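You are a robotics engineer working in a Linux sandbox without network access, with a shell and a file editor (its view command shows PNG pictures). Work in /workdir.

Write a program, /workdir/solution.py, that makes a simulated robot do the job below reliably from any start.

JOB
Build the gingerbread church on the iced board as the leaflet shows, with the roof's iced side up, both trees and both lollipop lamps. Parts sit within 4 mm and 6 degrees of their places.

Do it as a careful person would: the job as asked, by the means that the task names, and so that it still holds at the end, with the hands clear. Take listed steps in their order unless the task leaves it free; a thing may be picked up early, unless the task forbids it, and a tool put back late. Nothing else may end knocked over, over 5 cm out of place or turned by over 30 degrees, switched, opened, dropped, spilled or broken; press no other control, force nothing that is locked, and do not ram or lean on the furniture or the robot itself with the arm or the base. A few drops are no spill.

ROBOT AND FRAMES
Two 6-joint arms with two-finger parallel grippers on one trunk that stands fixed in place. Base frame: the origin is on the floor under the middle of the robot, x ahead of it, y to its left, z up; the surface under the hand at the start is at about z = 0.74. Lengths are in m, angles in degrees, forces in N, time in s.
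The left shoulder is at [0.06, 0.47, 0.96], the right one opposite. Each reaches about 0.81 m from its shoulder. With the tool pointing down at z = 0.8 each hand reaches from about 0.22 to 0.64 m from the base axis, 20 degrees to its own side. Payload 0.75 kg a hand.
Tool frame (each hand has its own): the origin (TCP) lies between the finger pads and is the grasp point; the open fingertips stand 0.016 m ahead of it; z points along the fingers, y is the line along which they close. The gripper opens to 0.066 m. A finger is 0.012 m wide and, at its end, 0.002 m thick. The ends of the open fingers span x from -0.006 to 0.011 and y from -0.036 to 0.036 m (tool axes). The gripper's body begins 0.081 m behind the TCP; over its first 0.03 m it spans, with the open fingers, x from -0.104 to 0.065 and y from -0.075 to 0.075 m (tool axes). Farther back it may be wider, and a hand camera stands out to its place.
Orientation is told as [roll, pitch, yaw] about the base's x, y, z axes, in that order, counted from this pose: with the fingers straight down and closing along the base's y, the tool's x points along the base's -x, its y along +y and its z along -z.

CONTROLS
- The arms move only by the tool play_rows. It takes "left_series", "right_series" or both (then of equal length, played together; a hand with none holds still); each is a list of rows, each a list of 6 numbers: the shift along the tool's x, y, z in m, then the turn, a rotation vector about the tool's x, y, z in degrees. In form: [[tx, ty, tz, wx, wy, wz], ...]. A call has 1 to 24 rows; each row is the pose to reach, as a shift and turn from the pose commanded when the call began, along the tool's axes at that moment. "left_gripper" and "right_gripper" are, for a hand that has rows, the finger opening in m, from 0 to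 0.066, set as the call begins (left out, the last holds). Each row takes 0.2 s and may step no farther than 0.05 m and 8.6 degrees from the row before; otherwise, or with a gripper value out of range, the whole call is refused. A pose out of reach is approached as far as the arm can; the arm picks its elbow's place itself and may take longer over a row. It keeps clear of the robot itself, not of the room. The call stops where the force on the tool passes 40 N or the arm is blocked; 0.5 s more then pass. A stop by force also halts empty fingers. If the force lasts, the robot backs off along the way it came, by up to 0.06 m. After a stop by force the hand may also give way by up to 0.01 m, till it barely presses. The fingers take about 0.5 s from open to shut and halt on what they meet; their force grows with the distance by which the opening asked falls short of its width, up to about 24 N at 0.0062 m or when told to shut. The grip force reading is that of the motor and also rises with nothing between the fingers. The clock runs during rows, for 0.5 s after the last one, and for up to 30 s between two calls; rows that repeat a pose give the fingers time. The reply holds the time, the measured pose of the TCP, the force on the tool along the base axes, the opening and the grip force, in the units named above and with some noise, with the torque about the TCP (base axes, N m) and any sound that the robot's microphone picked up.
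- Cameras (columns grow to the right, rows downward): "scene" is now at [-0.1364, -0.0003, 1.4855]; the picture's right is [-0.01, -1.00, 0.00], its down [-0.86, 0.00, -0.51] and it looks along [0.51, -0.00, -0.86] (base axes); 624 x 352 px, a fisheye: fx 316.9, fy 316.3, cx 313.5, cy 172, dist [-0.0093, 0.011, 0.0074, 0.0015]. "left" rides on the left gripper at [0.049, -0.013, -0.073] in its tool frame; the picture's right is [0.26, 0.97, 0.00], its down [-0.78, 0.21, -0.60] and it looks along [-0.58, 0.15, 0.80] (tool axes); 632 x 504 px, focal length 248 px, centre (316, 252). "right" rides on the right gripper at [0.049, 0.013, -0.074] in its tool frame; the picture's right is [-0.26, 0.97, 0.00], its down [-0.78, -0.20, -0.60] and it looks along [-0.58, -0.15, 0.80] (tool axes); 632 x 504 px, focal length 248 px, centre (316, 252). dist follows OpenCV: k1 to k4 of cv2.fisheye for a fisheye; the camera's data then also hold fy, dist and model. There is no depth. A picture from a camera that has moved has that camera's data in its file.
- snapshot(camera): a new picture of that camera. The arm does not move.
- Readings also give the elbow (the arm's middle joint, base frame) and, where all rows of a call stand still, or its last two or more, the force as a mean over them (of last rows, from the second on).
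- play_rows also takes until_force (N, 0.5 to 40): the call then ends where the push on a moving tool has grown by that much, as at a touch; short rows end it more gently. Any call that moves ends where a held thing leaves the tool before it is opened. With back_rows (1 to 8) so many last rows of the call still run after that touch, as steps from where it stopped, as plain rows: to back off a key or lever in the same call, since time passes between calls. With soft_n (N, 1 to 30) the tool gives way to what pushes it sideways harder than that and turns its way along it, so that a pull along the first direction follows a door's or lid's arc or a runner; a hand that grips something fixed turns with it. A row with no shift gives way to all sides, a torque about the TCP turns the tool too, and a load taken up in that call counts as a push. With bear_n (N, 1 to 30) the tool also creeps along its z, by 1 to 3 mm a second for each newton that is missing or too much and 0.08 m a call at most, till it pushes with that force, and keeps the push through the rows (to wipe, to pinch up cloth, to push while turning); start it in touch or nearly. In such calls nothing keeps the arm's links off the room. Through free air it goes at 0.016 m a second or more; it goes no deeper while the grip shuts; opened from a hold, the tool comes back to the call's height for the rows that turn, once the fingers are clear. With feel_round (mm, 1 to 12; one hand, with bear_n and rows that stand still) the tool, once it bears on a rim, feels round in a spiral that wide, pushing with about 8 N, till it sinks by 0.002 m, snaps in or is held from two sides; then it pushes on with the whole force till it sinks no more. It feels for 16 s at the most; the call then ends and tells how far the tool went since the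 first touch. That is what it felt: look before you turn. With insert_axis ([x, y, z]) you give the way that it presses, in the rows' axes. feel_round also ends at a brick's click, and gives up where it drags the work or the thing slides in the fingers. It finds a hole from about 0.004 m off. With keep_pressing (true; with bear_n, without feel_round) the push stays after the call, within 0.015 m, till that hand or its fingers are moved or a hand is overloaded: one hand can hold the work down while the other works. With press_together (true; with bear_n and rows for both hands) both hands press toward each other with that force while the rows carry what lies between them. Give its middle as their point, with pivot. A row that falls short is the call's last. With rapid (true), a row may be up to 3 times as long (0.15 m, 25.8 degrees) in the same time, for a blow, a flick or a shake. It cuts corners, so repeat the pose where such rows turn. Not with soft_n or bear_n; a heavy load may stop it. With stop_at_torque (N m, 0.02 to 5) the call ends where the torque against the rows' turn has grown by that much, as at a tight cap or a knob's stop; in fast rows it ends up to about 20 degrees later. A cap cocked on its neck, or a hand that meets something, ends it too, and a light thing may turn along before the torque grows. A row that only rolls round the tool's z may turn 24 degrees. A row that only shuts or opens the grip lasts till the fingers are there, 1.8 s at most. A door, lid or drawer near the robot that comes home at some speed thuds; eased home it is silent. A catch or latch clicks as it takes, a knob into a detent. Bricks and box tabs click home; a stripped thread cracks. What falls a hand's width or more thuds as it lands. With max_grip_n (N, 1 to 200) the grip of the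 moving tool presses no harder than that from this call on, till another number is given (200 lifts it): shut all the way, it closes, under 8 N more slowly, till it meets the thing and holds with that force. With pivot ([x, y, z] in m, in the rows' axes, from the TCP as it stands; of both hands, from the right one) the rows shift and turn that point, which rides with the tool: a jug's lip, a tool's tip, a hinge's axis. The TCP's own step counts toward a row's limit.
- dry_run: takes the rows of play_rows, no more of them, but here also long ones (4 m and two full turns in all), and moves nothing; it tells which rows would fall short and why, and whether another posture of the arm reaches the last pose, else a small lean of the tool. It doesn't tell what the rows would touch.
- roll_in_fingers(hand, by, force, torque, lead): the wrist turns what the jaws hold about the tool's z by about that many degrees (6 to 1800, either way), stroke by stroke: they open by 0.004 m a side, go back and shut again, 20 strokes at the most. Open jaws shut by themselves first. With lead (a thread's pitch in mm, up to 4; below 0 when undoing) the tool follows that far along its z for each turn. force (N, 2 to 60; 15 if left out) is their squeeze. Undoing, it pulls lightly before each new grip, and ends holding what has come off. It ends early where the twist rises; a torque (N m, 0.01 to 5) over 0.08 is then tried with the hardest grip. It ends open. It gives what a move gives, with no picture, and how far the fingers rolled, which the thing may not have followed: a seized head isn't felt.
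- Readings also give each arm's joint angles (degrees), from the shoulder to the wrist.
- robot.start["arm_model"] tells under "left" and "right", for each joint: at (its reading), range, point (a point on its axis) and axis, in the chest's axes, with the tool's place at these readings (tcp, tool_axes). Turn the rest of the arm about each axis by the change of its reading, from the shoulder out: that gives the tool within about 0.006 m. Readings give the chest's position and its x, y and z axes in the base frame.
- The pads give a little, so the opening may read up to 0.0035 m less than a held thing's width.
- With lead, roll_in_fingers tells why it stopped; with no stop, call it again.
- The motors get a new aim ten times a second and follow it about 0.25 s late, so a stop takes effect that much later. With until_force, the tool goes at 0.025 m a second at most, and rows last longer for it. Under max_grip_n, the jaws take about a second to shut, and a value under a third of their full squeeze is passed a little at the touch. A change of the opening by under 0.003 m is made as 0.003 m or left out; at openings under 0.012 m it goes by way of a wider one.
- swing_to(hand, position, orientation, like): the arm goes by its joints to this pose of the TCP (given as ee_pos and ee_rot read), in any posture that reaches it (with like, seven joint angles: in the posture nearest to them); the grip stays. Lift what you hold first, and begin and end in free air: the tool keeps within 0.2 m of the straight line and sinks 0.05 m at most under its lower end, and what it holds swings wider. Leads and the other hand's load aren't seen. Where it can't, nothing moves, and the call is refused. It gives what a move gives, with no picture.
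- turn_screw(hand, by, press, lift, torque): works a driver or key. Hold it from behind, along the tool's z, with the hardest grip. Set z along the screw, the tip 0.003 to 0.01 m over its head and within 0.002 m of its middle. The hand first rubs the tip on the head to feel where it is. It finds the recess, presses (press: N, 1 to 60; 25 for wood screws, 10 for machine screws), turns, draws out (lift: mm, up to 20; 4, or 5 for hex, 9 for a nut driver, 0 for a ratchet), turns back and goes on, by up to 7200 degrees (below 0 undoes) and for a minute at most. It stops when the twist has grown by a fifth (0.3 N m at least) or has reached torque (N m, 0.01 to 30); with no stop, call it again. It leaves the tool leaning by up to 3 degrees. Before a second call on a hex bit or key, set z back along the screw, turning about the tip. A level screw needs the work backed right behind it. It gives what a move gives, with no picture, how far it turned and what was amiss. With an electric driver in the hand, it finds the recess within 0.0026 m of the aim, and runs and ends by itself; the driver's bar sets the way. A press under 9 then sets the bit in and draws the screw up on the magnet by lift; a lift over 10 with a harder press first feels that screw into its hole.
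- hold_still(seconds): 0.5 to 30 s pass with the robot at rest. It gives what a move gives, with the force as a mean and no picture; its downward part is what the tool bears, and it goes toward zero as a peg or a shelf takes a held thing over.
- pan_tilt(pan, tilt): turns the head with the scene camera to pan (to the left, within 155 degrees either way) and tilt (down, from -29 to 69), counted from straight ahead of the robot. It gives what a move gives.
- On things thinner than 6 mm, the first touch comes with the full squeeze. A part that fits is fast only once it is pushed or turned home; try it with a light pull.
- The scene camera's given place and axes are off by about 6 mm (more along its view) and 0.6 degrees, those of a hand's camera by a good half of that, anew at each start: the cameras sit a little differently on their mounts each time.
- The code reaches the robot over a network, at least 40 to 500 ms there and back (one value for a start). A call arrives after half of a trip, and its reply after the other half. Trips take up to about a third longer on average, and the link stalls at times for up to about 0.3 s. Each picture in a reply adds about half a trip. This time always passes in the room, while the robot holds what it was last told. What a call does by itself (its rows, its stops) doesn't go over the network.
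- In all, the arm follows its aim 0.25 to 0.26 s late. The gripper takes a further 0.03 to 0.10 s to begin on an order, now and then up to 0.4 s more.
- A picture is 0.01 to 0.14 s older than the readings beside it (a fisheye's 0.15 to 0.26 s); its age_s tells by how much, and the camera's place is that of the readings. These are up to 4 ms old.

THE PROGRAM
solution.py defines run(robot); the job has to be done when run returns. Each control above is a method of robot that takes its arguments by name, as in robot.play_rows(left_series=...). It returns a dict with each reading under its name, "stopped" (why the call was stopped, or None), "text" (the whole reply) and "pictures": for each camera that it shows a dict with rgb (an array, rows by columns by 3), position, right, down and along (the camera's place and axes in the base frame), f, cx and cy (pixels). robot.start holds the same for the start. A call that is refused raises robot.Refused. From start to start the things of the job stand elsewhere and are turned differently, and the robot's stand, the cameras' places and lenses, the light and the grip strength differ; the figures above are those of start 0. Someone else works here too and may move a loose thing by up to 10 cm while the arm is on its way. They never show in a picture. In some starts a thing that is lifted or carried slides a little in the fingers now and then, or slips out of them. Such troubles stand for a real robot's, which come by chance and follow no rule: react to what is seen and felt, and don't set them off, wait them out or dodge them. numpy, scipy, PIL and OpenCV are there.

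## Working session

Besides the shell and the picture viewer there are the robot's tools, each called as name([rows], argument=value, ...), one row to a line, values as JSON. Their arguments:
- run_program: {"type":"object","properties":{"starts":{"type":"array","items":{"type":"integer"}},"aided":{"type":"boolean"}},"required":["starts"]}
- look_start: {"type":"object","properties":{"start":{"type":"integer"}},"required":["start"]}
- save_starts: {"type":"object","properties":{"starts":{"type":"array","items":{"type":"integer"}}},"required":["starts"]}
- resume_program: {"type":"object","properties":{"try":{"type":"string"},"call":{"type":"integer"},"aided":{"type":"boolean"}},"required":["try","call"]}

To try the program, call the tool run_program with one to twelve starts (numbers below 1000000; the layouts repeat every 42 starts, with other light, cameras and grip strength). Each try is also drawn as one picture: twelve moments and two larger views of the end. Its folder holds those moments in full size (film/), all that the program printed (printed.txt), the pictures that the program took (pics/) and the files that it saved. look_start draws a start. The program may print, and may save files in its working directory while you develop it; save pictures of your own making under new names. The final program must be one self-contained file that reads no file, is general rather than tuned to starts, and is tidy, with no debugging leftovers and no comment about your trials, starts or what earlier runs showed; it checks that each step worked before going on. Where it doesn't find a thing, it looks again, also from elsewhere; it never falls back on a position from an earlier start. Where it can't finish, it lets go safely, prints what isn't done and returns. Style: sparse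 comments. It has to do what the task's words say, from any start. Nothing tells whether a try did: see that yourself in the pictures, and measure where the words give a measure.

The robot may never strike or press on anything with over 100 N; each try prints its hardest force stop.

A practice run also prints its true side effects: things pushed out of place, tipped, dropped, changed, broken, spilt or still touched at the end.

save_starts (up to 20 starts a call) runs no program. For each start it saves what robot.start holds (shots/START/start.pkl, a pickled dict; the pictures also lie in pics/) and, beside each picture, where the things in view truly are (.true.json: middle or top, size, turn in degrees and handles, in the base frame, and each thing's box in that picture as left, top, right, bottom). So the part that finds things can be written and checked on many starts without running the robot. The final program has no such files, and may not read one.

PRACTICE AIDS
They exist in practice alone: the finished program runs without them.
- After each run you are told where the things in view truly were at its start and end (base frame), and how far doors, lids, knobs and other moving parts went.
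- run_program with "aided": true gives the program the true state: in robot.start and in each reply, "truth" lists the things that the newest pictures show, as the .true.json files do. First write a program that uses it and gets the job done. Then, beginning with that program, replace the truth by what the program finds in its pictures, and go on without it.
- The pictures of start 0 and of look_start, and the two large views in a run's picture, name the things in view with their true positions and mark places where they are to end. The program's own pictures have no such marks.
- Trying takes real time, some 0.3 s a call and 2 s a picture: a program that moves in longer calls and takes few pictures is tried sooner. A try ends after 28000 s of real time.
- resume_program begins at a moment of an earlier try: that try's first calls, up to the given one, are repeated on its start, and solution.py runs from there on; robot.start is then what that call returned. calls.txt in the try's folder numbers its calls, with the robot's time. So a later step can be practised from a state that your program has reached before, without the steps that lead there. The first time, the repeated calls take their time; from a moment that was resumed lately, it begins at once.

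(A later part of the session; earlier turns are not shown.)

```bash
cd /workdir && wc -l src/*.py *.py
```

```text
   274 src/a_base.py
   120 src/b_shapes.py
   161 src/c_edges.py
    52 src/d_kin.py
   212 src/e_world.py
   138 src/f_hand.py
    89 src/g_routes.py
   179 src/h_sight.py
   278 src/i_plan.py
   274 src/j_work.py
     7 an.py
     4 build.py
    25 cal.py
    31 carve.py
   158 dbg.py
    16 dev.py
    48 errfit.py
    12 exp.py
    70 explore_lib.py
    66 fake.py
   116 geo.py
     6 geo_set.py
     9 mk.py
    17 r2.py
    13 r3.py
    21 r4.py
    24 rect.py
    71 sfm.py
    11 sh.py
     6 solution.py
    18 t1.py
    24 t2.py
    31 tools.py
  2581 total
```

```bash
cd /workdir && cat src/a_base.py src/b_shapes.py
```

```text
"""Builds the gingerbread church: model-based vision, a two-arm grasp planner and a joint-space servo."""
import functools
import itertools

import cv2
import numpy as np
from scipy.sparse.csgraph import shortest_path
from scipy.spatial.transform import Rotation

DEG, MM = np.pi / 180, 1e-3
EYE = np.eye(4)
SIDES = ('left', 'right')
TABLE = 0.74


class Failed(Exception):
    """A step did not work."""


# ---------------------------------------------------------------- poses

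def shift(x=0.0, y=0.0, z=0.0):
    """Translation, in mm."""
    T = np.eye(4)
    T[:3, 3] = x * MM, y * MM, z * MM
    return T


def turn(axis, degrees):
    i, j = {'x': (1, 2), 'y': (2, 0), 'z': (0, 1)}[axis]
    T = np.eye(4)
    T[i, i] = T[j, j] = np.cos(degrees * DEG)
    T[j, i] = np.sin(degrees * DEG)
    T[i, j] = -T[j, i]
    return T


def pose(R, p):
    T = np.eye(4)
    T[:3, :3], T[:3, 3] = R, p
    return T


def moved(T, offset):
    return pose(T[:3, :3], T[:3, 3] + offset)


def inv(T):
    return pose(T[:3, :3].T, -T[:3, :3].T @ T[:3, 3])


def expm(d):
    return pose(cv2.Rodrigues(np.array(d[:3], float))[0], d[3:])


def logm(T):
    return np.r_[Rotation.from_matrix(T[:3, :3]).as_rotvec(), T[:3, 3]]


def apply(T, X):
    return X @ T[:3, :3].T + T[:3, 3]


def norm(v):
    return np.linalg.norm(v, axis=-1)


def unit(v):
    return v / np.maximum(norm(v), 1e-12)[..., None]


def dot(a, b):
    return np.einsum('...i,...i', a, b)


def adjoint(T):
    """Maps a twist (turn, shift) in the frame T to the base frame."""
    A = np.zeros((6, 6))
    A[:3, :3] = A[3:, 3:] = T[:3, :3]
    A[3:, :3] = np.cross(T[:3, 3], T[:3, :3].T).T
    return A


def apart(A, B):
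    """Distance in mm and angle in degrees between two poses."""
    cosine = (np.sum(A[:3, :3] * B[:3, :3]) - 1) / 2
    return norm(A[:3, 3] - B[:3, 3]) / MM, np.arccos(np.clip(cosine, -1, 1)) / DEG


def heading(T):
    return np.arctan2(T[1, 0], T[0, 0]) / DEG


# ---------------------------------------------------------------- shapes

BROWN, GREEN, WHITE, YELLOW, WAFFLE, BLUE, WOOD, BLACK, RED, ANY = range(10)
SMOOTH, SHARP = 0, 1
PLANES = 14


class Shape:
    """Convex solids (for sight lines and clearance) and sample points on their edges. Built in mm."""

    def __init__(self):
        self.samples, self.solids = [], []

    def add_solid(self, normals, corners, hue, at):
        normals, corners = unit(np.array(normals, float)) @ at[:3, :3].T, apply(at, np.array(corners) * MM)
        planes = np.c_[normals, (corners @ normals.T).max(0)]
        middle = (corners.min(0) + corners.max(0)) / 2
        self.solids.append((np.resize(planes, (PLANES, 4)), np.r_[middle, norm(corners - middle).max()], hue, corners))

    def add_samples(self, points, along, n1, n2, hue, kind, at, bevel=0.0):
        vectors = [np.broadcast_to(v, points.shape) @ at[:3, :3].T for v in (along, n1, n2)]
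        self.samples.append(np.c_[apply(at, points * MM), *vectors, np.tile([bevel * MM, hue, kind], (len(points), 1))])

    def add_edge(self, a, b, n1, n2, hue, at, bevel=0.0, step=2.0):
        a, b, n1, n2 = (np.array(v, float) for v in (a, b, n1, n2))
        count = int((norm(b - a) - 0.73) / step)
        if count:
            inset = bevel * (n1 + n2) / max(1 + n1 @ n2, 0.3)
            points = a + np.outer((np.arange(count) + 0.8) / (count + 0.6), b - a) - inset
            self.add_samples(points, unit(b - a), n1, n2, hue, SHARP, at, bevel)

    def plate(self, outline, thick, hue, at=EYE, bevel=0.4, step=2.0):
        """A counter-clockwise outline in x and z, extruded along y."""
        P = np.insert(np.array(outline, float), 1, 0, axis=1)
        Q = np.roll(P, -1, 0)
        out = unit(np.cross([0, 1, 0], Q - P))
        half = np.array([0, thick / 2, 0])
        for k in range(len(P)):
            for s in (1, -1):
                self.add_edge(P[k] + s * half, Q[k] + s * half, out[k], (0, s, 0), hue, at, bevel, step)
            if np.cross(out[k - 1], out[k])[1] < -0.3:
                self.add_edge(P[k] - half, P[k] + half, out[k - 1], out[k], hue, at, bevel, step / 2)
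        levels = np.unique(P[:, 2].round(2))
        for low, high in zip(levels, levels[1:]):
            ks = [k for k in range(len(P)) if (P[k, 2] - (low + high) / 2) * (Q[k, 2] - (low + high) / 2) < 0]
            ends = {k: [P[k] + (Q[k] - P[k]) * (z - P[k, 2]) / (Q[k, 2] - P[k, 2]) for z in (low, high)] for k in ks}
            ks.sort(key=lambda k: ends[k][0][0] + ends[k][1][0])
            for a, b in zip(ks[::2], ks[1::2]):
                normals = [out[a], out[b], (0, 1, 0), (0, -1, 0), (0, 0, 1), (0, 0, -1)]
                self.add_solid(normals, [c + s * half for c in ends[a] + ends[b] for s in (1, -1)], hue, at)
        return self

    def box(self, size, hue, at=EYE, **more):
        """Stands on the origin of `at`."""
        x, y, z = size
        return self.plate([(-x / 2, 0), (x / 2, 0), (x / 2, z), (-x / 2, z)], y, hue, at, **more)

    def taper(self, sections, hue, at=EYE):
        """Solids between rectangles (z, x0, x1, y0, y1), without edge samples."""
        for a, b in zip(sections, sections[1:]):
            dz, dx0, dx1, dy0, dy1 = np.subtract(b, a) / (b[0] - a[0])
            normals = [(-1, 0, dx0), (1, 0, -dx1), (0, -1, dy0), (0, 1, -dy1), (0, 0, 1), (0, 0, -1)]
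            self.add_solid(normals, [(x, y, s[0]) for s in (a, b) for x in s[1:3] for y in s[3:]], hue, at)
        return self

    def lathe(self, profile, hue, at=EYE, step=2.0, solid=True):
        """Points (radius, z), from the bottom outward and up, spun about z."""
        P = np.array(profile, float)
        d = np.diff(P, axis=0)
        out = unit(np.c_[d[:, 1], -d[:, 0]])

        def spun(r, z, count):
            a = np.arange(count) * 2 * np.pi / count
            return np.c_[r * np.cos(a), r * np.sin(a), np.full(count, z)]

        for k in range(len(d)):
            if abs(out[k, 0]) > 0.1:
                count = max(1, int(norm(d[k]) / step + 0.03))
                for t in (np.arange(count) + 0.5) / count:
                    n = spun(*out[k], 24)
                    self.add_samples(spun(*(P[k] + t * d[k]), 24), n, n, n, hue, SMOOTH, at)
            if solid and d[k, 1] > 0:
                corners = np.r_[spun(*P[k], 12), spun(*P[k + 1], 12)]
                self.add_solid(np.r_[spun(*out[k], 24)[1::2], [(0, 0, 1), (0, 0, -1)]], corners, hue, at)
            if k and out[k - 1, 0] * out[k, 1] - out[k - 1, 1] * out[k, 0] > 0.45:
                count = max(12, int(2 * np.pi * P[k, 0] / step))
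                along = np.cross([0, 0, 1], spun(1, 0, count))
                self.add_samples(spun(*P[k], count), along, spun(*out[k - 1], count), spun(*out[k], count), hue, SHARP, at)
        return self

    def bead(self, radii, hue, at):
        k = np.arange(130) + 0.5
        z = 1 - k / 65
        ball = np.c_[np.sqrt(1 - z * z) * np.cos(2.39996 * k), np.sqrt(1 - z * z) * np.sin(2.39996 * k), z]
        n = unit(ball / radii)
        self.add_samples(ball * radii, n, n, n, hue, SMOOTH, at)
        normals = np.r_[np.eye(3), -np.eye(3), list(itertools.product((1, -1), repeat=3))] / radii
        self.add_solid(normals, ball * radii * 0.88, hue, at)
        return self

    def done(self):
        self.planes, self.balls, self.solid_hue = (np.array([s[k] for s in self.solids]) for k in range(3))
        self.corners = np.concatenate([s[3] for s in self.solids])
        S = np.concatenate(self.samples) if self.samples else np.zeros((0, 15))
        S = S[self.distance(S[:, :3]) + S[:, 12] > -0.15 * MM]
        self.points, self.along, self.n1, self.n2 = S[:, 0:3], S[:, 3:6], S[:, 6:9], S[:, 9:12]
        self.bevel, self.hue, self.kind = S[:, 12], S[:, 13].astype(int), S[:, 14].astype(int)
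        self.middle = (self.corners.min(0) + self.corners.max(0)) / 2
        self.radius = norm(self.corners - self.middle).max()
        grid = 12 * MM * np.stack(np.meshgrid(range(-6, 7), range(-3, 4), range(11)), -1).reshape(-1, 3)
        sparse = self.points[np.unique((self.points / (4 * MM)).round(), axis=0, return_index=True)[1]]
        self.skin = np.insert(np.r_[sparse, grid[self.distance(grid) < -MM]], 3, 0, axis=1)
        rng, sizes = np.random.default_rng(0), self.balls[:, 3]
        k = rng.choice(len(sizes), 80, p=sizes / sizes.sum())
        self.core = np.array([rng.dirichlet(np.full(len(self.solids[j][3]), 0.2)) @ self.solids[j][3] for j in k])
        self.core_hue = self.solid_hue[k]
        return self

    def distance(self, X, reach=12 * MM):
        """Signed distance of points from the solids (never overestimated), capped at `reach`."""
        result = np.broadcast_to(reach, len(X)).copy()
        if len(X):
            centres, radii = self.balls[:, :3], self.balls[:, 3]
            k = np.nonzero(norm(centres - np.clip(centres, X.min(0), X.max(0))) < radii + result.max())[0]
            near = dot(X, X)[:, None] - 2 * X @ centres[k].T + dot(centres[k], centres[k])
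            i, j = np.nonzero(near < (radii[k] + result[:, None]) ** 2)
            planes = self.planes[k[j]]
            np.minimum.at(result, i, (np.einsum('ijk,ik->ij', planes[..., :3], X[i]) - planes[..., 3]).max(1, initial=-1))
        return result

    def clearance(self, skin, T=EYE, reach=25):
        """The least distance in mm between the solids and a skin at the pose T."""
        return (self.distance(apply(T, skin[:, :3]), reach * MM + skin[:, 3]) - skin[:, 3]).min() / MM


class Obstacles(Shape):
    """The solids of several placed shapes."""

    def __init__(self, placed):
        super().__init__()
        planes = [s.planes[..., :3] @ T[:3, :3].T for s, T in placed]
        self.planes = np.concatenate([np.dstack([n, s.planes[..., 3] + n @ T[:3, 3]]) for n, (s, T) in zip(planes, placed)])
        self.balls = np.concatenate([placed_skin(s.balls, T) for s, T in placed])


def placed_skin(skin, T):
    return np.c_[apply(T, skin[:, :3]), skin[:, 3]]


class Scenery:
    """Shapes at given poses, as seen from one eye point."""

    def __init__(self, placed, eye):
        self.placed = placed
        self.normals = np.concatenate([s.planes[..., :3] @ T[:3, :3].T for s, T in placed]).astype(np.float32)
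        self.heights = np.concatenate([s.planes[..., 3] - s.planes[..., :3] @ apply(inv(T), eye) for s, T in placed])
        self.heights = self.heights.astype(np.float32)
        self.centres = np.concatenate([apply(T, s.balls[:, :3]) for s, T in placed]) - eye
        radii = np.concatenate([s.balls[:, 3] for s, _ in placed])
        tangent = dot(self.centres, self.centres) - radii ** 2
        self.cone = np.where(tangent > 0, np.sqrt(np.abs(tangent)), -9).astype(np.float32)
        self.hue = np.r_[np.concatenate([s.solid_hue for s, _ in placed]), ANY]
        self.backdrop = (radii > 150 * MM) & (self.hue[:-1] != BLACK)
        self.owner = np.r_[np.concatenate([np.full(len(s.balls), k) for k, (s, _) in enumerate(placed)]), -1]

    def owner_of(self, shape, T):
        return next((k for k, (s, at) in enumerate(self.placed) if s is shape and np.allclose(at, T)), -2)

    def cast(self, rays):
        """Depth and index of the first solid along each unit ray (-1 for none). Slabs hide nothing that lies on them."""
        rays = rays.astype(np.float32)
        i, j = np.nonzero(rays @ self.centres.T.astype(np.float32) > self.cone)
        rate = dot(self.normals[j], rays[i, None])
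        t = self.heights[j] / np.where(rate == 0, 1e-9, rate)
        enter, leave = np.where(rate < 0, t, -9).max(1, initial=-9), np.where(rate < 0, 9, t).min(1, initial=9)
        hit = np.nonzero((enter < leave) & (enter > 0))[0]
        enter += 30 * MM * self.backdrop[j]
        hit = hit[np.argsort(-enter[hit])]
        depth, solid = np.full(len(rays), 9.0), np.full(len(rays), -1)
        depth[i[hit]], solid[i[hit]] = enter[hit], j[hit]
        return depth, solid


# ---------------------------------------------------------------- the kit (mm; plates stand on their origin, along x)

def mirrored(half):
    return half + [(-x, z) for x, z in half[::-1] if x]


def cookie(half, hue=BROWN):
    return Shape().plate(mirrored(half), 5.85, hue).done()


TIERS = [(25.9, 0), (25.9, 9.5), (18, 26), (21.8, 26), (13.4, 44), (16.4, 44)]
GABLE_U, NAVE_U, TOWER_U, AXIS_V = (-8.9, 101.1), 46.1, -73.9, 31.3
TREE_U, LAMP_U, FRONT_V = (21.1, 99.1), (-108.9, -50.9), -66.7
RACK_PITCH = (0, 66, 134, 200)


def board_shape():
    s = Shape().box((280, 215, 10), BLUE, shift(z=-10))
    s.samples = []
    channels = [(shift(u, AXIS_V) @ turn('z', 90), np.arange(-4, 5) * 7.08, 66.7) for u in GABLE_U]
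    channels += [(shift(TOWER_U + u, AXIS_V) @ turn('z', 90), np.arange(-1.5, 2) * 6.9, 37.75) for u in (-20, 20)]
    channels += [(shift(u, FRONT_V), (-18.3, -10.7, 10.7, 18.3), 29.7) for u in TREE_U]
    for (at, beads, stop), e in itertools.product(channels, (1, -1)):
        s.bead((3.1, 5.15, 6), WHITE, at @ shift(e * stop, 0, 1.9))
        for x in beads:
            s.bead((4.67, 3.14, 6.1), WHITE, at @ shift(x, e * 6.6, 1.7))
    for u in LAMP_U:
        s.lathe([(9, 0), (9, 12.7), (4, 12.7)], WHITE, shift(u, FRONT_V))
    return s.done()


def tray_shape(x0, x1, y0, y1, racks, holders, cradles=()):
    s = Shape().box((x1 - x0, y1 - y0, 8), WOOD, shift((x0 + x1) / 2, (y0 + y1) / 2, -8))
    s.samples = []
    for (x, y, height), e in itertools.product(racks, (1, -1)):
        s.box((44.5, 5.6, height), WOOD, shift(x, y + e * 6.6), step=3)
    for x, y, radius, height in holders:
        s.lathe([(radius, 0), (radius, height), (4, height)], WOOD, shift(x, y))
    for x, y in cradles:
        s.box((8, 24, 12), WOOD, shift(x, y), step=30)
    return s.done()


def cap_shape():
    s = Shape().box((58, 58, 5), BROWN).box((32, 32, 6), BROWN, shift(z=-6))
    a = np.linspace(-45, 225, 19) * DEG
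    s.lathe(np.c_[23.5 + 3.3 * np.cos(a), 8.3 + 4.7 * np.sin(a)], WHITE, solid=False)
    for k in range(12):
        corners = list(itertools.product((-2.2, 2.2), (-6, 6), (5, 11)))
        s.add_solid(np.r_[np.eye(3), -np.eye(3)], corners, WHITE, turn('z', 30 * k) @ shift(23.2))
    return s.done()


SHAPES = {
    'gable': cookie([(63, 0), (63, 61.7), (60.5, 64.2), (54.3, 57.6), (43.7, 68), (43.7, 33.6), (36.3, 33.6), (36.3, 75.5),
                     (0, 111.8)]),
    'nave wall': cookie([(51.3, 0), (51.3, 34.5), (58.7, 34.5), (58.7, 0), (69.9, 0), (69.9, 65.8)]),
    'lower tower wall': cookie([(33.9, 0), (33.9, 124.9), (23.7, 124.9), (23.7, 62), (16.3, 62), (16.3, 124.9)]),
    'upper tower wall': cookie([(16.3, 0), (16.3, 63), (23.7, 63), (23.7, 0), (33.9, 0), (33.9, 124.9)]),
    'roof panel': cookie([(72.9, 0), (72.9, 73.9)]),
    'lower tree half': cookie(TIERS + [(8, 61.7), (3.7, 61.7), (3.7, 33.6)], GREEN),
    'upper tree half': cookie([(3.7, 34.5), (3.7, 0)] + TIERS + [(0, 73.7)], GREEN),
    'cap': cap_shape(),
    'candy cane': Shape().lathe([(0, -65), (5.9, -65), (5.9, 65), (0, 65)], RED).done(),
    'spire': Shape().lathe([(0, 0), (19.6, 0), (19.6, 12.5), (8.8, 67.5)], WAFFLE)
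                    .lathe([(0, 67.5), (8.5, 67.5), (8.5, 80.5), (4, 80.5)], WHITE).done(),
    'cross': Shape().plate(mirrored([(4.1, 0), (4.1, 19.3), (13.8, 19.3), (13.8, 27.6), (4.1, 27.6), (4.1, 37.7)]), 6.3,
                           YELLOW, step=1.5).done(),
    'lollipop': Shape().lathe([(0, 0), (2.05, 0), (2.05, 48)], WHITE)
                       .lathe([(0, 48), (4.9, 48), (8.9, 52), (8.9, 64), (4, 69), (0, 69)], YELLOW, step=1.5).done(),
    'board': board_shape(),
    'left tray': tray_shape(-247, 79.6, -30, 230, [(0, y, 11.3) for y in RACK_PITCH] + [(-170, y, 11.3) for y in (134, 200)],
                            [(-210, 0, 10, 20), (-145, 0, 10, 20)], [(-215, 66), (-125, 66)]),
    'right tray': tray_shape(-280, 44.6, -230, 30, [(x, -y, h) for y in RACK_PITCH for x, h in ((0, 20.3), (-115, 11.4))],
                             [(-230, -185, 9.5, 12)]),
}


# ---------------------------------------------------------------- the robot (mm; sections z, x0, x1, y0, y1)

FINGER = [(-76, -20, 20, 5, 29), (-52, -28, 31, 5, 29), (-40, -25, 22, 3, 27), (0, -8, 12, 0, 9), (15.7, -1.5, 8.5, 0, 2.6)]
PALM = [[(-112, -23, 23, -77, 77), (-73, -23, 23, -77, 77)], [(-96, 23, 66, -17, 17), (-76, 23, 66, -17, 17)],
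        [(-140, -116, -20, -32, 32), (-90, -104, -20, -28, 28)], [(-205, -32, 32, -32, 32), (-112, -50, 36, -34, 34)]]


def robot_part(*stacks):
    """A shape with a skin of points (x, y, z, padding) for clearance checks, denser toward the fingertips."""
    s, skin = Shape(), []
    for sections in stacks:
        s.taper(sections, BLACK)
        z, table = sections[-1][0], np.array(sections, float)
        while z >= sections[0][0]:
            gap = 4.5 if -12 < z < 20 else 9 if -70 < z < 20 else 20
            x0, x1, y0, y1 = (np.interp(z, table[:, 0], table[:, k]) for k in range(1, 5))
            xs, ys = (np.linspace(a, b, int(np.ceil((b - a) / gap)) + 1) for a, b in ((x0, x1), (y0, y1)))
            skin += [(x, y, z, 0.45 * (gap - 4.5)) for x in xs for y in ys if x in (x0, x1) or y in (y0, y1) or z == table[-1, 0]]
            z -= gap
    s.done().skin = np.array(skin) * MM
    return s


def link_part(start, end, radius):
    s = Shape().taper([(p[1], p[0] - radius, p[0] + radius, -radius, radius) for p in (start, end)], BLACK).done()
    s.skin = np.array([(x, 0, z, 1.25 * radius) for x, z in np.linspace(start, end, 9)]) * MM
    return s


FINGERS = robot_part(FINGER), robot_part([(z, x0, x1, -y1, -y0) for z, x0, x1, y0, y1 in FINGER])
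PALM_SHAPE, UPPER_ARM_SHAPE, FOREARM_SHAPE = robot_part(*PALM), link_part((0, 0), (10, 320), 32), link_part((0, -10), (0, 315), 30)


def gripper(tool, opening):
    return [(PALM_SHAPE, tool), (FINGERS[0], tool @ shift(y=opening / 2)), (FINGERS[1], tool @ shift(y=-opening / 2))]


@functools.cache
def gripper_skin(opening):
    return np.concatenate([placed_skin(s.skin, T) for s, T in gripper(EYE, opening)])
```

```bash
cd /workdir && cat src/c_edges.py src/d_kin.py src/e_world.py
```

```text
# ---------------------------------------------------------------- edges in a picture

# Per hue: log(red/green) and log(blue/green), their spreads, and the correlation between them.
CHROMA = np.array([[0.53, -0.42, 0.10, 0.17, -0.6], [-0.40, -0.62, 0.18, 0.17, 0.0], [0.055, -0.095, 0.04, 0.055, -0.7],
                   [0.31, -1.65, 0.08, 0.45, -0.3], [0.42, -0.80, 0.055, 0.13, -0.6], [-0.06, 0.03, 0.03, 0.04, -0.6],
                   [0.21, -0.36, 0.045, 0.09, -0.8], [0.12, -0.16, 0.15, 0.15, 0.0], [1.00, -0.12, 0.30, 0.15, 0.0],
                   [0.00, 0.00, 9.00, 9.00, 0.0]], np.float32)
WOOD_RGB = np.array([172.0, 142, 102.5])


def likeness(rgb, hue):
    """How well colours match a hue, from 0 to 1."""
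    L = np.log(rgb + 6)
    c = CHROMA[hue]
    u, v = (L[..., 0] - L[..., 1] - c[..., 0]) / c[..., 2], (L[..., 2] - L[..., 1] - c[..., 1]) / c[..., 3]
    miss = (u * u - 2 * c[..., 4] * u * v + v * v) / (1 - c[..., 4] ** 2)
    top = np.maximum(np.maximum(rgb[..., 0], rgb[..., 1]), rgb[..., 2])
    like = np.where(hue == BLACK, np.clip((95 - top) / 35, 0, 1), np.clip((top - 18) / 25, 0, 1)) / (1 + (miss / 5) ** 2)
    return np.maximum(like, (hue == RED) * likeness(rgb, WHITE)) if np.any(hue == RED) else like


class Picture:
    """A colour-balanced pinhole picture; a fisheye's is straightened."""

    def __init__(self, data, gains):
        rgb = data['rgb'].astype(np.float32) * gains.astype(np.float32)
        self.f, self.centre = data['f'], np.array([data['cx'], data['cy']]) - 0.5
        if data.get('model') == 'fisheye':
            lens = np.array([[self.f, 0, self.centre[0]], [0, data['fy'], self.centre[1]], [0, 0, 1]])
            self.f, self.centre = 380.0, np.array([480.0, 240.0])
            flat = np.array([[self.f, 0, self.centre[0]], [0, self.f, self.centre[1]], [0, 0, 1]])
            maps = cv2.fisheye.initUndistortRectifyMap(lens, np.array(data['dist']), np.eye(3), flat, (960, 480), cv2.CV_32F)
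            rgb = cv2.remap(rgb, *maps, cv2.INTER_LINEAR)
        self.rgb = cv2.GaussianBlur(rgb, (0, 0), 0.7)
        self.size = np.array(self.rgb.shape[1::-1])
        self.maps = {}

    def balance(self, camera):
        """The gains that give the table top its usual colour."""
        top = np.stack(np.meshgrid(np.arange(0.3, 0.65, 0.006), np.arange(-0.45, 0.55, 0.006), [TABLE]), -1)
        pixels = self.pixels(camera, top.reshape(-1, 3))
        L = np.log(self.colours(pixels[:, None])[self.shows(pixels), 0] + 6)
        L, wood = L[L.max(1) > 4.4], np.log(WOOD_RGB + 6)
        found = wood
        for radius in (0.2, 0.12, 0.08, 0.06):
            off = L - found
            near = np.hypot(1.5 * (off[:, 0] - off[:, 1]), off[:, 2] - off[:, 1]) < radius
            if near.sum() < 200:
                return np.ones(3)
            found = np.median(L[near] - L[near, 1:2], axis=0) + np.median(L[near, 1])
        return WOOD_RGB / (np.exp(found) - 6)

    def pixels(self, camera, X):
        Y = apply(inv(camera), X)
        return Y[..., :2] / np.maximum(Y[..., 2:], 1e-3) * self.f + self.centre

    def rays(self, camera, pixels):
        return unit(np.insert((pixels - self.centre) / self.f, 2, 1, axis=-1)) @ camera[:3, :3].T

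    def shows(self, pixels, border=5):
        return ((pixels > border) & (pixels < self.size - border)).all(-1)

    def colours(self, pixels):
        return cv2.remap(self.rgb, pixels.astype(np.float32), None, cv2.INTER_LINEAR, borderMode=cv2.BORDER_REPLICATE)

    def hue_map(self, hue, blur=0):
        if (hue, blur) not in self.maps:
            self.maps[hue, blur] = (cv2.GaussianBlur(self.hue_map(hue), (0, 0), blur) if blur else
                                    likeness(self.rgb, hue).astype(np.float32))
        return self.maps[hue, blur]

    def hue_at(self, pixels, hues, blur):
        """Likeness to the hues (one per column) at the pixels."""
        result = np.zeros(pixels.shape[:2], np.float32)
        for hue in set(hues.tolist()):
            at = np.ascontiguousarray(pixels[:, hues == hue], np.float32)
            result[:, hues == hue] = cv2.remap(self.hue_map(hue, blur), at, None, cv2.INTER_LINEAR)
        return result

    def sweep(self, camera, points, hues, T, spans, steps, blur):
        """Slides and turns coloured points over a level grid (x, y, yaw) around the pose T; returns the best fit."""
        x, y, yaws = (np.arange(-(span // step), span // step + 1) * step for span, step in zip(spans, steps))
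        slides = np.stack(np.meshgrid(x, y, [0]), -1).reshape(-1, 3) * MM
        best = -1, T
        for yaw in yaws:
            turned = pose((turn('z', yaw) @ T)[:3, :3], T[:3, 3])
            scores = self.hue_at(self.pixels(camera, apply(turned, points) + slides[:, None]), hues, blur).mean(1)
            if scores.max() > best[0]:
                best = scores.max(), moved(turned, slides[scores.argmax()])
        return best


class Outline:
    """The edge samples of one placed shape that a camera should see, with the hues expected beside them."""

    def __init__(self, shape, T, picture, camera, scenery):
        eye, R = apply(inv(T), camera[:3, 3]), T[:3, :3]
        sight = unit(shape.points - eye)
        f1, f2 = dot(shape.n1, sight), dot(shape.n2, sight)
        sharp = shape.kind == SHARP
        crease = sharp & (np.maximum(f1, f2) < -0.02)
        k = np.nonzero(np.where(sharp, np.minimum(f1, f2) < 0, np.abs(f1) < 0.131))[0]
        sight, sharp, crease, bulge = sight[k], sharp[k, None], crease[k], unit(shape.n1[k] + shape.n2[k])
        across = np.where(sharp, np.cross(shape.along[k], sight), bulge - sight * f1[k, None])
        facing = norm(across) > 0.2
        across = unit(across) * np.where(dot(across, bulge) < 0, -1, 1)[:, None]
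        X = apply(T, shape.points[k] + shape.bevel[k, None] * np.where(crease[:, None], bulge, across))
        across = across @ R.T
        pixels = picture.pixels(camera, X)
        normal = across @ camera[:3, :2]
        scale = picture.f / np.maximum((X - camera[:3, 3]) @ camera[:3, 2], 1e-3) / norm(normal)
        normal = unit(normal)
        ok = np.nonzero(facing & picture.shows(pixels))[0]
        cell = np.c_[pixels[ok] / 2.5, normal[ok] * 1.2].round().astype(int) @ [1, 300, 90000, 450000]
        ok = ok[np.unique(cell, return_index=True)[1]]
        self.in_view = len(ok)
        offsets = np.array([0, -2.2, 2.2, -4, 4])[:, None, None]
        depth, solid = scenery.cast(picture.rays(camera, pixels[ok] + offsets * normal[ok]).reshape(-1, 3))
        depth, hues = depth.reshape(5, -1) - norm(X[ok] - camera[:3, 3]), scenery.hue[solid].reshape(5, -1)
        owner = scenery.owner[solid].reshape(5, -1)
        hidden = (depth < -1.5 * MM) & (owner != scenery.owner_of(shape, T))
        clear = (depth[0] > -1.5 * MM) & ~hidden[:3].any(0) & ~(hidden & (hues == BLACK)).any(0)
        clear &= ~crease[ok] | (hues[1] == hues[2])
        ok = ok[clear]
        self.index, self.X, self.across, self.scale = k[ok], X[ok], across[ok], scale[ok]
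        self.pixels, self.normal, self.crease = pixels[ok], normal[ok], crease[ok]
        self.hue = shape.hue[self.index]
        self.behind = np.where(self.crease, self.hue, hues[2, clear])
        self.jacobian = np.c_[np.cross(self.X, self.across), self.across] * self.scale[:, None]
        # Samples on one straight edge share their error, so they count for less.
        off_line = np.abs(self.normal @ self.pixels.T - dot(self.normal, self.pixels)[:, None])
        alike = ((self.normal @ self.normal.T > 0.97) & (off_line < 1.2)).sum(1)
        self.trust = np.where(self.crease, 0.3, 1) / (1 + 0.12 * alike)

    def search(self, picture, span):
        """Finds colour steps along each normal: their offsets in pixels and how well they fit."""
        steps = np.arange(-span - 2, span + 3)
        C = picture.colours(self.pixels[:, None] + steps[:, None] * self.normal[:, None])
        slope = norm(C[:, 2:] - C[:, :-2])
        before, peak, after = slope[:, :-2], slope[:, 1:-1], slope[:, 2:]
        self.offsets = steps[2:-2] + np.clip(0.5 * (before - after) / np.minimum(before - 2 * peak + after, -1e-6), -0.5, 0.5)
        contrast = np.maximum(peak - 4, 0) / (norm(C[:, 2:-2]) + 30)
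        like = likeness(C, self.hue[:, None])
        inside, outside = like[:, :-4], like[:, 4:]
        distinct = (self.behind != self.hue)[:, None]
        fit = np.where(distinct, (0.03 + inside) * (1.05 - outside), 0.5 * (0.03 + inside) * (0.1 + outside))
        lit = 1.02 - likeness(C, BLACK) * (self.behind != BLACK)[:, None]
        fit *= lit[:, 4:]
        self.scores = ((peak > before) & (peak >= after)) * contrast / (contrast + 0.06) * fit

    def match(self, predicted, sigma):
        """Soft assignment: the offset each sample should move by, and its weight."""
        W = self.scores * np.exp(-0.5 * ((self.offsets - predicted[:, None]) / np.reshape(sigma, (-1, 1))) ** 2)
        total = W.sum(1) + 1e-9
        return (W * self.offsets).sum(1) / total, total / (total + 0.12)

    def quality(self):
        """How much of the outline was found, from 0 to 1."""
        return np.average(self.weight, weights=np.where(self.behind == self.hue, 0.25, 1))


# ---------------------------------------------------------------- arm kinematics

SHOULDER = {'left': np.array([0.06, 0.47, 0.96]), 'right': np.array([0.06, -0.47, 0.96])}
READING_SIGN = {'left': np.array([-1, 1, 1, -1, 1, -1]), 'right': np.ones(6)}
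LOWEST, HIGHEST = np.array([-150, -95, 20, -168, 12, -168]) * DEG, np.array([150, 66, 172, 168, 121, 168]) * DEG
UPPER_ARM, BEND, FOREARM, WRIST = np.hypot(0.05955, 0.3), np.arctan2(0.05955, 0.3), 0.3, 0.1997
DOWN = np.diag([-1.0, 1, -1, 1])


def links(side, q):
    """The frame of each joint; the last one is the tool."""
    a = q / DEG
    waist = moved(turn('z', a[0]), SHOULDER[side])
    shoulder = waist @ turn('y', a[1])
    elbow = shoulder @ shift(59.55, 0, 300) @ turn('y', a[2])
    roll = elbow @ shift(z=FOREARM / MM) @ turn('z', a[3])
    wrist = roll @ turn('y', a[4])
    return waist, shoulder, elbow, roll, wrist, wrist @ turn('z', a[5]) @ shift(z=WRIST / MM)


def forward(side, q):
    return links(side, q)[-1]


def joint_twists(side, q):
    return np.array([adjoint(T)[:, k] for T, k in zip(links(side, q), (2, 1, 1, 2, 1, 2))]).T


def inverse(side, T):
    """Joint angles for tool poses (any leading shape), and the margin in degrees to the nearest limit."""
    w = T[..., :3, 3] - WRIST * T[..., :3, 2] - SHOULDER[side]
    waist = np.arctan2(w[..., 1], w[..., 0])
    cosine = (dot(w, w) - UPPER_ARM ** 2 - FOREARM ** 2) / (2 * UPPER_ARM * FOREARM)
    fold = np.arccos(np.clip(cosine, -1, 1))
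    slope = np.arctan2(norm(w[..., :2]), w[..., 2]) - np.arctan2(FOREARM * np.sin(fold), UPPER_ARM + FOREARM * np.cos(fold))
    c, s, cp, sp = np.cos(waist), np.sin(waist), np.cos(slope + fold), np.sin(slope + fold)
    M = np.stack([c * cp, s * cp, -sp, -s, c, 0 * c, c * sp, s * sp, cp], -1).reshape(c.shape + (3, 3)) @ T[..., :3, :3]
    q = np.stack([waist, slope - BEND, fold + BEND, np.arctan2(M[..., 1, 2], M[..., 0, 2]),
                  np.arccos(np.clip(M[..., 2, 2], -1, 1)), np.arctan2(M[..., 2, 1], -M[..., 2, 0])], -1)
    return q, np.minimum(q - LOWEST, HIGHEST - q).min(-1) / DEG - 100 * np.maximum(cosine - 1, 0)


def read_tool(reply, side):
    roll, pitch, yaw = reply[side + '_ee_rot']
    return moved(turn('z', yaw) @ turn('y', pitch) @ turn('x', roll) @ DOWN, reply[side + '_ee_pos'])


def read_camera(data):
    u, _, v = np.linalg.svd(np.array([data['right'], data['down'], data['along']]).T)
    return pose(u @ v, data['position'])


# ---------------------------------------------------------------- the estimate of where everything is

def spread(degrees, mm):
    return np.r_[np.ones(3) * degrees * DEG, np.ones(3) * mm * MM]


def level(degrees, mm, tilt=0.05, height=0.1):
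    """The spread of a thing that rests on a level top."""
    return spread((tilt, tilt, degrees), (mm, mm, height))


class Body:
    """Something with a pose relative to its parent, and six places in the world's covariance."""

    def __init__(self, world, kind, parent, local, sigma, shape=None):
        self.kind, self.parent, self.local, self.shape = kind, parent, local, shape or SHAPES.get(kind)
        self.slot = slice(6 * len(world.bodies), 6 * len(world.bodies) + 6)
        self.known, self.fit, self.seen = True, 0.0, 0
        world.bodies.append(self)
        world.P = np.pad(world.P, (0, 6))
        world.loosen(self, sigma)

    @property
    def pose(self):
        return self.parent.pose @ self.local if self.parent else self.local

    @property
    def middle(self):
        return apply(self.pose, self.shape.middle)

    def twists(self):
        return adjoint(self.pose)

    def nudged(self, local, step):
        return local @ expm(step)


class Joints(Body):
    """The tool pose as read, corrected by an offset per joint (kept in `local`)."""

    def __init__(self, world, side):
        super().__init__(world, 'joints', None, np.zeros(6), np.array([0.7, 0.7, 0.7, 2.5, 2.5, 2.5]) * DEG)
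        self.side, self.q = side, np.zeros(6)

    @property
    def pose(self):
        return forward(self.side, self.q + self.local)

    def twists(self):
        return joint_twists(self.side, self.q + self.local)

    def nudged(self, local, step):
        return local + step


class World:
    """A Kalman filter over all poses, updated by fitting the shapes' edges to pictures."""

    MODEL_ERROR, FAIR, GOOD = spread(0.08, 0.12), 0.35, 0.5

    def __init__(self):
        self.bodies, self.hands, self.P = [], [], np.zeros((0, 0))

    def loosen(self, body, sigma, frame=None):
        """Adds a spread, given in the body's own axes or in those of the pose `frame`."""
        A = np.diag(sigma) if frame is None else adjoint(inv(body.pose) @ frame) * sigma
        self.P[body.slot, body.slot] += A @ A.T

    def save(self):
        return self.P.copy(), [(b.parent, b.local, b.known) for b in self.bodies]

    def load(self, saved):
        self.P = saved[0].copy()
        for b, state in zip(self.bodies, saved[1]):
            b.parent, b.local, b.known = state

    def attach(self, body, parent, T, sigma, frame=None):
        """Forgets what was known of the body and puts it at the pose T."""
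        body.parent, body.local, body.known = parent, inv(parent.pose) @ T if parent else T, True
        self.P[body.slot], self.P[:, body.slot] = 0, 0
        self.loosen(body, sigma, frame)

    def fade(self, body, keep, sigma):
        body.local = expm(keep * logm(body.local))
        self.P[body.slot] *= keep
        self.P[:, body.slot] *= keep
        self.loosen(body, sigma * np.sqrt(1 - keep ** 2))

    def jacobian(self, body):
        J = np.zeros((6, len(self.P)))
        while body:
            J[:, body.slot], body = body.twists(), body.parent
        return J

    def covariance(self, body, seen_from):
        """Of the body's pose relative to another body, in its own axes."""
        J = adjoint(inv(body.pose)) @ (self.jacobian(body) - self.jacobian(seen_from))
        return J @ self.P @ J.T

    def placed(self, without=()):
        return [(b.shape, b.pose) for b in self.bodies if b.shape and b.known and b not in without]

    def scenery(self, eye):
        robot = [(s, T) for hand in self.hands for s, T in hand.placed() if s is not PALM_SHAPE or apart(T, eye)[0] > 120]
        return Scenery(self.placed() + robot, eye[:3, 3])

    def outlines(self, picture, camera, bodies, span):
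        eye = camera.pose
        scenery = self.scenery(eye)
        found = {b: Outline(b.shape, b.pose, picture, eye, scenery) for b in bodies}
        found = {b: o for b, o in found.items() if len(o.hue) >= 10}
        for o in found.values() if span else ():
            o.search(picture, span)
        return found

    def doubt(self, body, camera, outline):
        """How far, in pixels, the outline may lie from where it is expected."""
        J = outline.jacobian @ (self.jacobian(body) - self.jacobian(camera))
        return np.percentile(np.sqrt(np.abs(dot(J @ self.P, J))), 90)

    def absorb(self, picture, camera, bodies):
        """Updates by the sure bodies together, then by the others one by one, leaving out those that don't fit."""
        for b in self.bodies:
            b.fit, b.seen = 0.0, 0
        waiting = [b for b in bodies if b.known]
        while waiting:
            found = self.outlines(picture, camera, waiting, 0)
            doubts = {b: self.doubt(b, camera, o) for b, o in found.items()}
            group, guess, saved = [b for b in found if doubts[b] < 3.5], None, self.save()
            if found and not group:
                group = [max(found, key=lambda b: np.sum(found[b].behind != found[b].hue) / doubts[b])]
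                guess = self.coarse_step(picture, camera, group[0])
            waiting = [b for b in found if b not in group]
            while group:
                self.update(picture, camera, group, guess=guess)
                if all(b.fit > self.FAIR for b in group):
                    break
                self.load(saved)
                group = [b for b in group if b.fit > self.FAIR]

    def refit(self, picture, camera, body, sigma, frame):
        """Looks farther afield for a body that doesn't fit; keeps the result only if it is clearly better."""
        saved, before = self.save(), (body.fit, body.seen)
        for scale in (0.4, 1, 2):
            self.loosen(body, scale * sigma, frame)
            self.update(picture, camera, [body], guess=self.coarse_step(picture, camera, body))
            if body.fit > max(self.GOOD, before[0] + 0.12) and body.seen > 0.5 * before[1]:
                return
            self.load(saved)
        body.fit, body.seen = before

    def update(self, picture, camera, bodies, spans=(7, 3), guess=None):
        """Fits the bodies' edges; `guess` is a first step for the whole state. Returns the outlines used."""
        before = [b.local for b in self.bodies]
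        step, P, found = np.zeros(len(self.P)) if guess is None else guess, self.P, {}
        for span in spans:
            self.restore(before, step)
            found = self.outlines(picture, camera, bodies, span)
            if not found:
                break
            G = np.concatenate([self.jacobian(b) - self.jacobian(camera) for b in found])
            prior, start = G @ self.P @ G.T, (G @ step).reshape(-1, 6)
            blocks = [slice(6 * k, 6 * k + 6) for k in range(len(found))]
            widths = []
            for (b, o), k in zip(found.items(), blocks):
                A = adjoint(moved(EYE, b.middle)) * self.MODEL_ERROR
                prior[k, k] += A @ A.T
                widths.append(np.clip(1.5 * np.sqrt(dot(o.jacobian @ prior[k, k], o.jacobian)), 0.9, span / 2))
            twist = start
            for relax in (1, 1, 0.7, 0.5, 0.35, 0.2, 0) if span > 3 else (1, 0.5, 0, 0):
                H, g = np.zeros_like(prior), np.zeros(len(prior))
                for (b, o), k, width, t, t0 in zip(found.items(), blocks, widths, twist, start):
                    sigma = 0.9 + relax * (width - 0.9)
                    target, o.weight = o.match(o.jacobian @ (t - t0), sigma)
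                    weighted = o.jacobian.T * (o.weight * o.trust / sigma ** 2)
                    H[k, k], g[k] = weighted @ o.jacobian, weighted @ (target + o.jacobian @ t0)
                gain = np.linalg.solve(np.eye(len(g)) + H @ prior, np.c_[g, H])
                twist = (prior @ gain[:, 0]).reshape(-1, 6)
            PG = self.P @ G.T
            step, P = PG @ gain[:, 0], self.P - PG @ gain[:, 1:] @ PG.T
        self.restore(before, step)
        self.P = (P + P.T) / 2
        for b in bodies:
            b.fit, b.seen = (found[b].quality(), len(found[b].hue)) if b in found else (0.0, 0)
        return found

    def restore(self, locals_, step):
        for b, local in zip(self.bodies, locals_):
            b.local = b.nudged(local, step[b.slot])

    def coarse_step(self, picture, camera, body):
        """Draws poses from the body's spread, homes in on those whose outline has its hue inside only."""
        eye, T, rng = camera.pose, body.pose, np.random.default_rng(0)
        o = Outline(body.shape, T, picture, eye, self.scenery(eye))
        k = np.nonzero(o.behind != o.hue)[0]
        if len(k) < 10:
            return None
        k = rng.permutation(k)[:220]
        C = self.covariance(body, camera) + 1e-12 * np.eye(6)
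        root, X = np.linalg.cholesky(C), apply(inv(T), o.X[k])
        best = np.zeros((1, 6))
        for scale, blur, count in ((1.2, 2.5, 1500), (0.4, 2.5, 600), (0.25, 1.5, 600), (0.12, 1.5, 400), (0.06, 1, 300)):
            z = np.r_[best, best[rng.integers(len(best), size=count)] + scale * rng.standard_normal((count, 6))]
            d = z @ root.T
            pixels = picture.pixels(inv(T) @ eye, X + np.cross(d[:, None, :3], X) + d[:, None, 3:])
            out = (1 + 0.6 * blur) * o.normal[k]
            score = picture.hue_at(pixels - out, o.hue[k], blur) - picture.hue_at(pixels + out, o.hue[k], blur)
            best = z[np.argsort(0.002 * dot(z, z) - score.mean(1))[:12]]
        J = adjoint(inv(T)) @ (self.jacobian(body) - self.jacobian(camera))
        return self.P @ J.T @ np.linalg.solve(C, root @ best[0])
```

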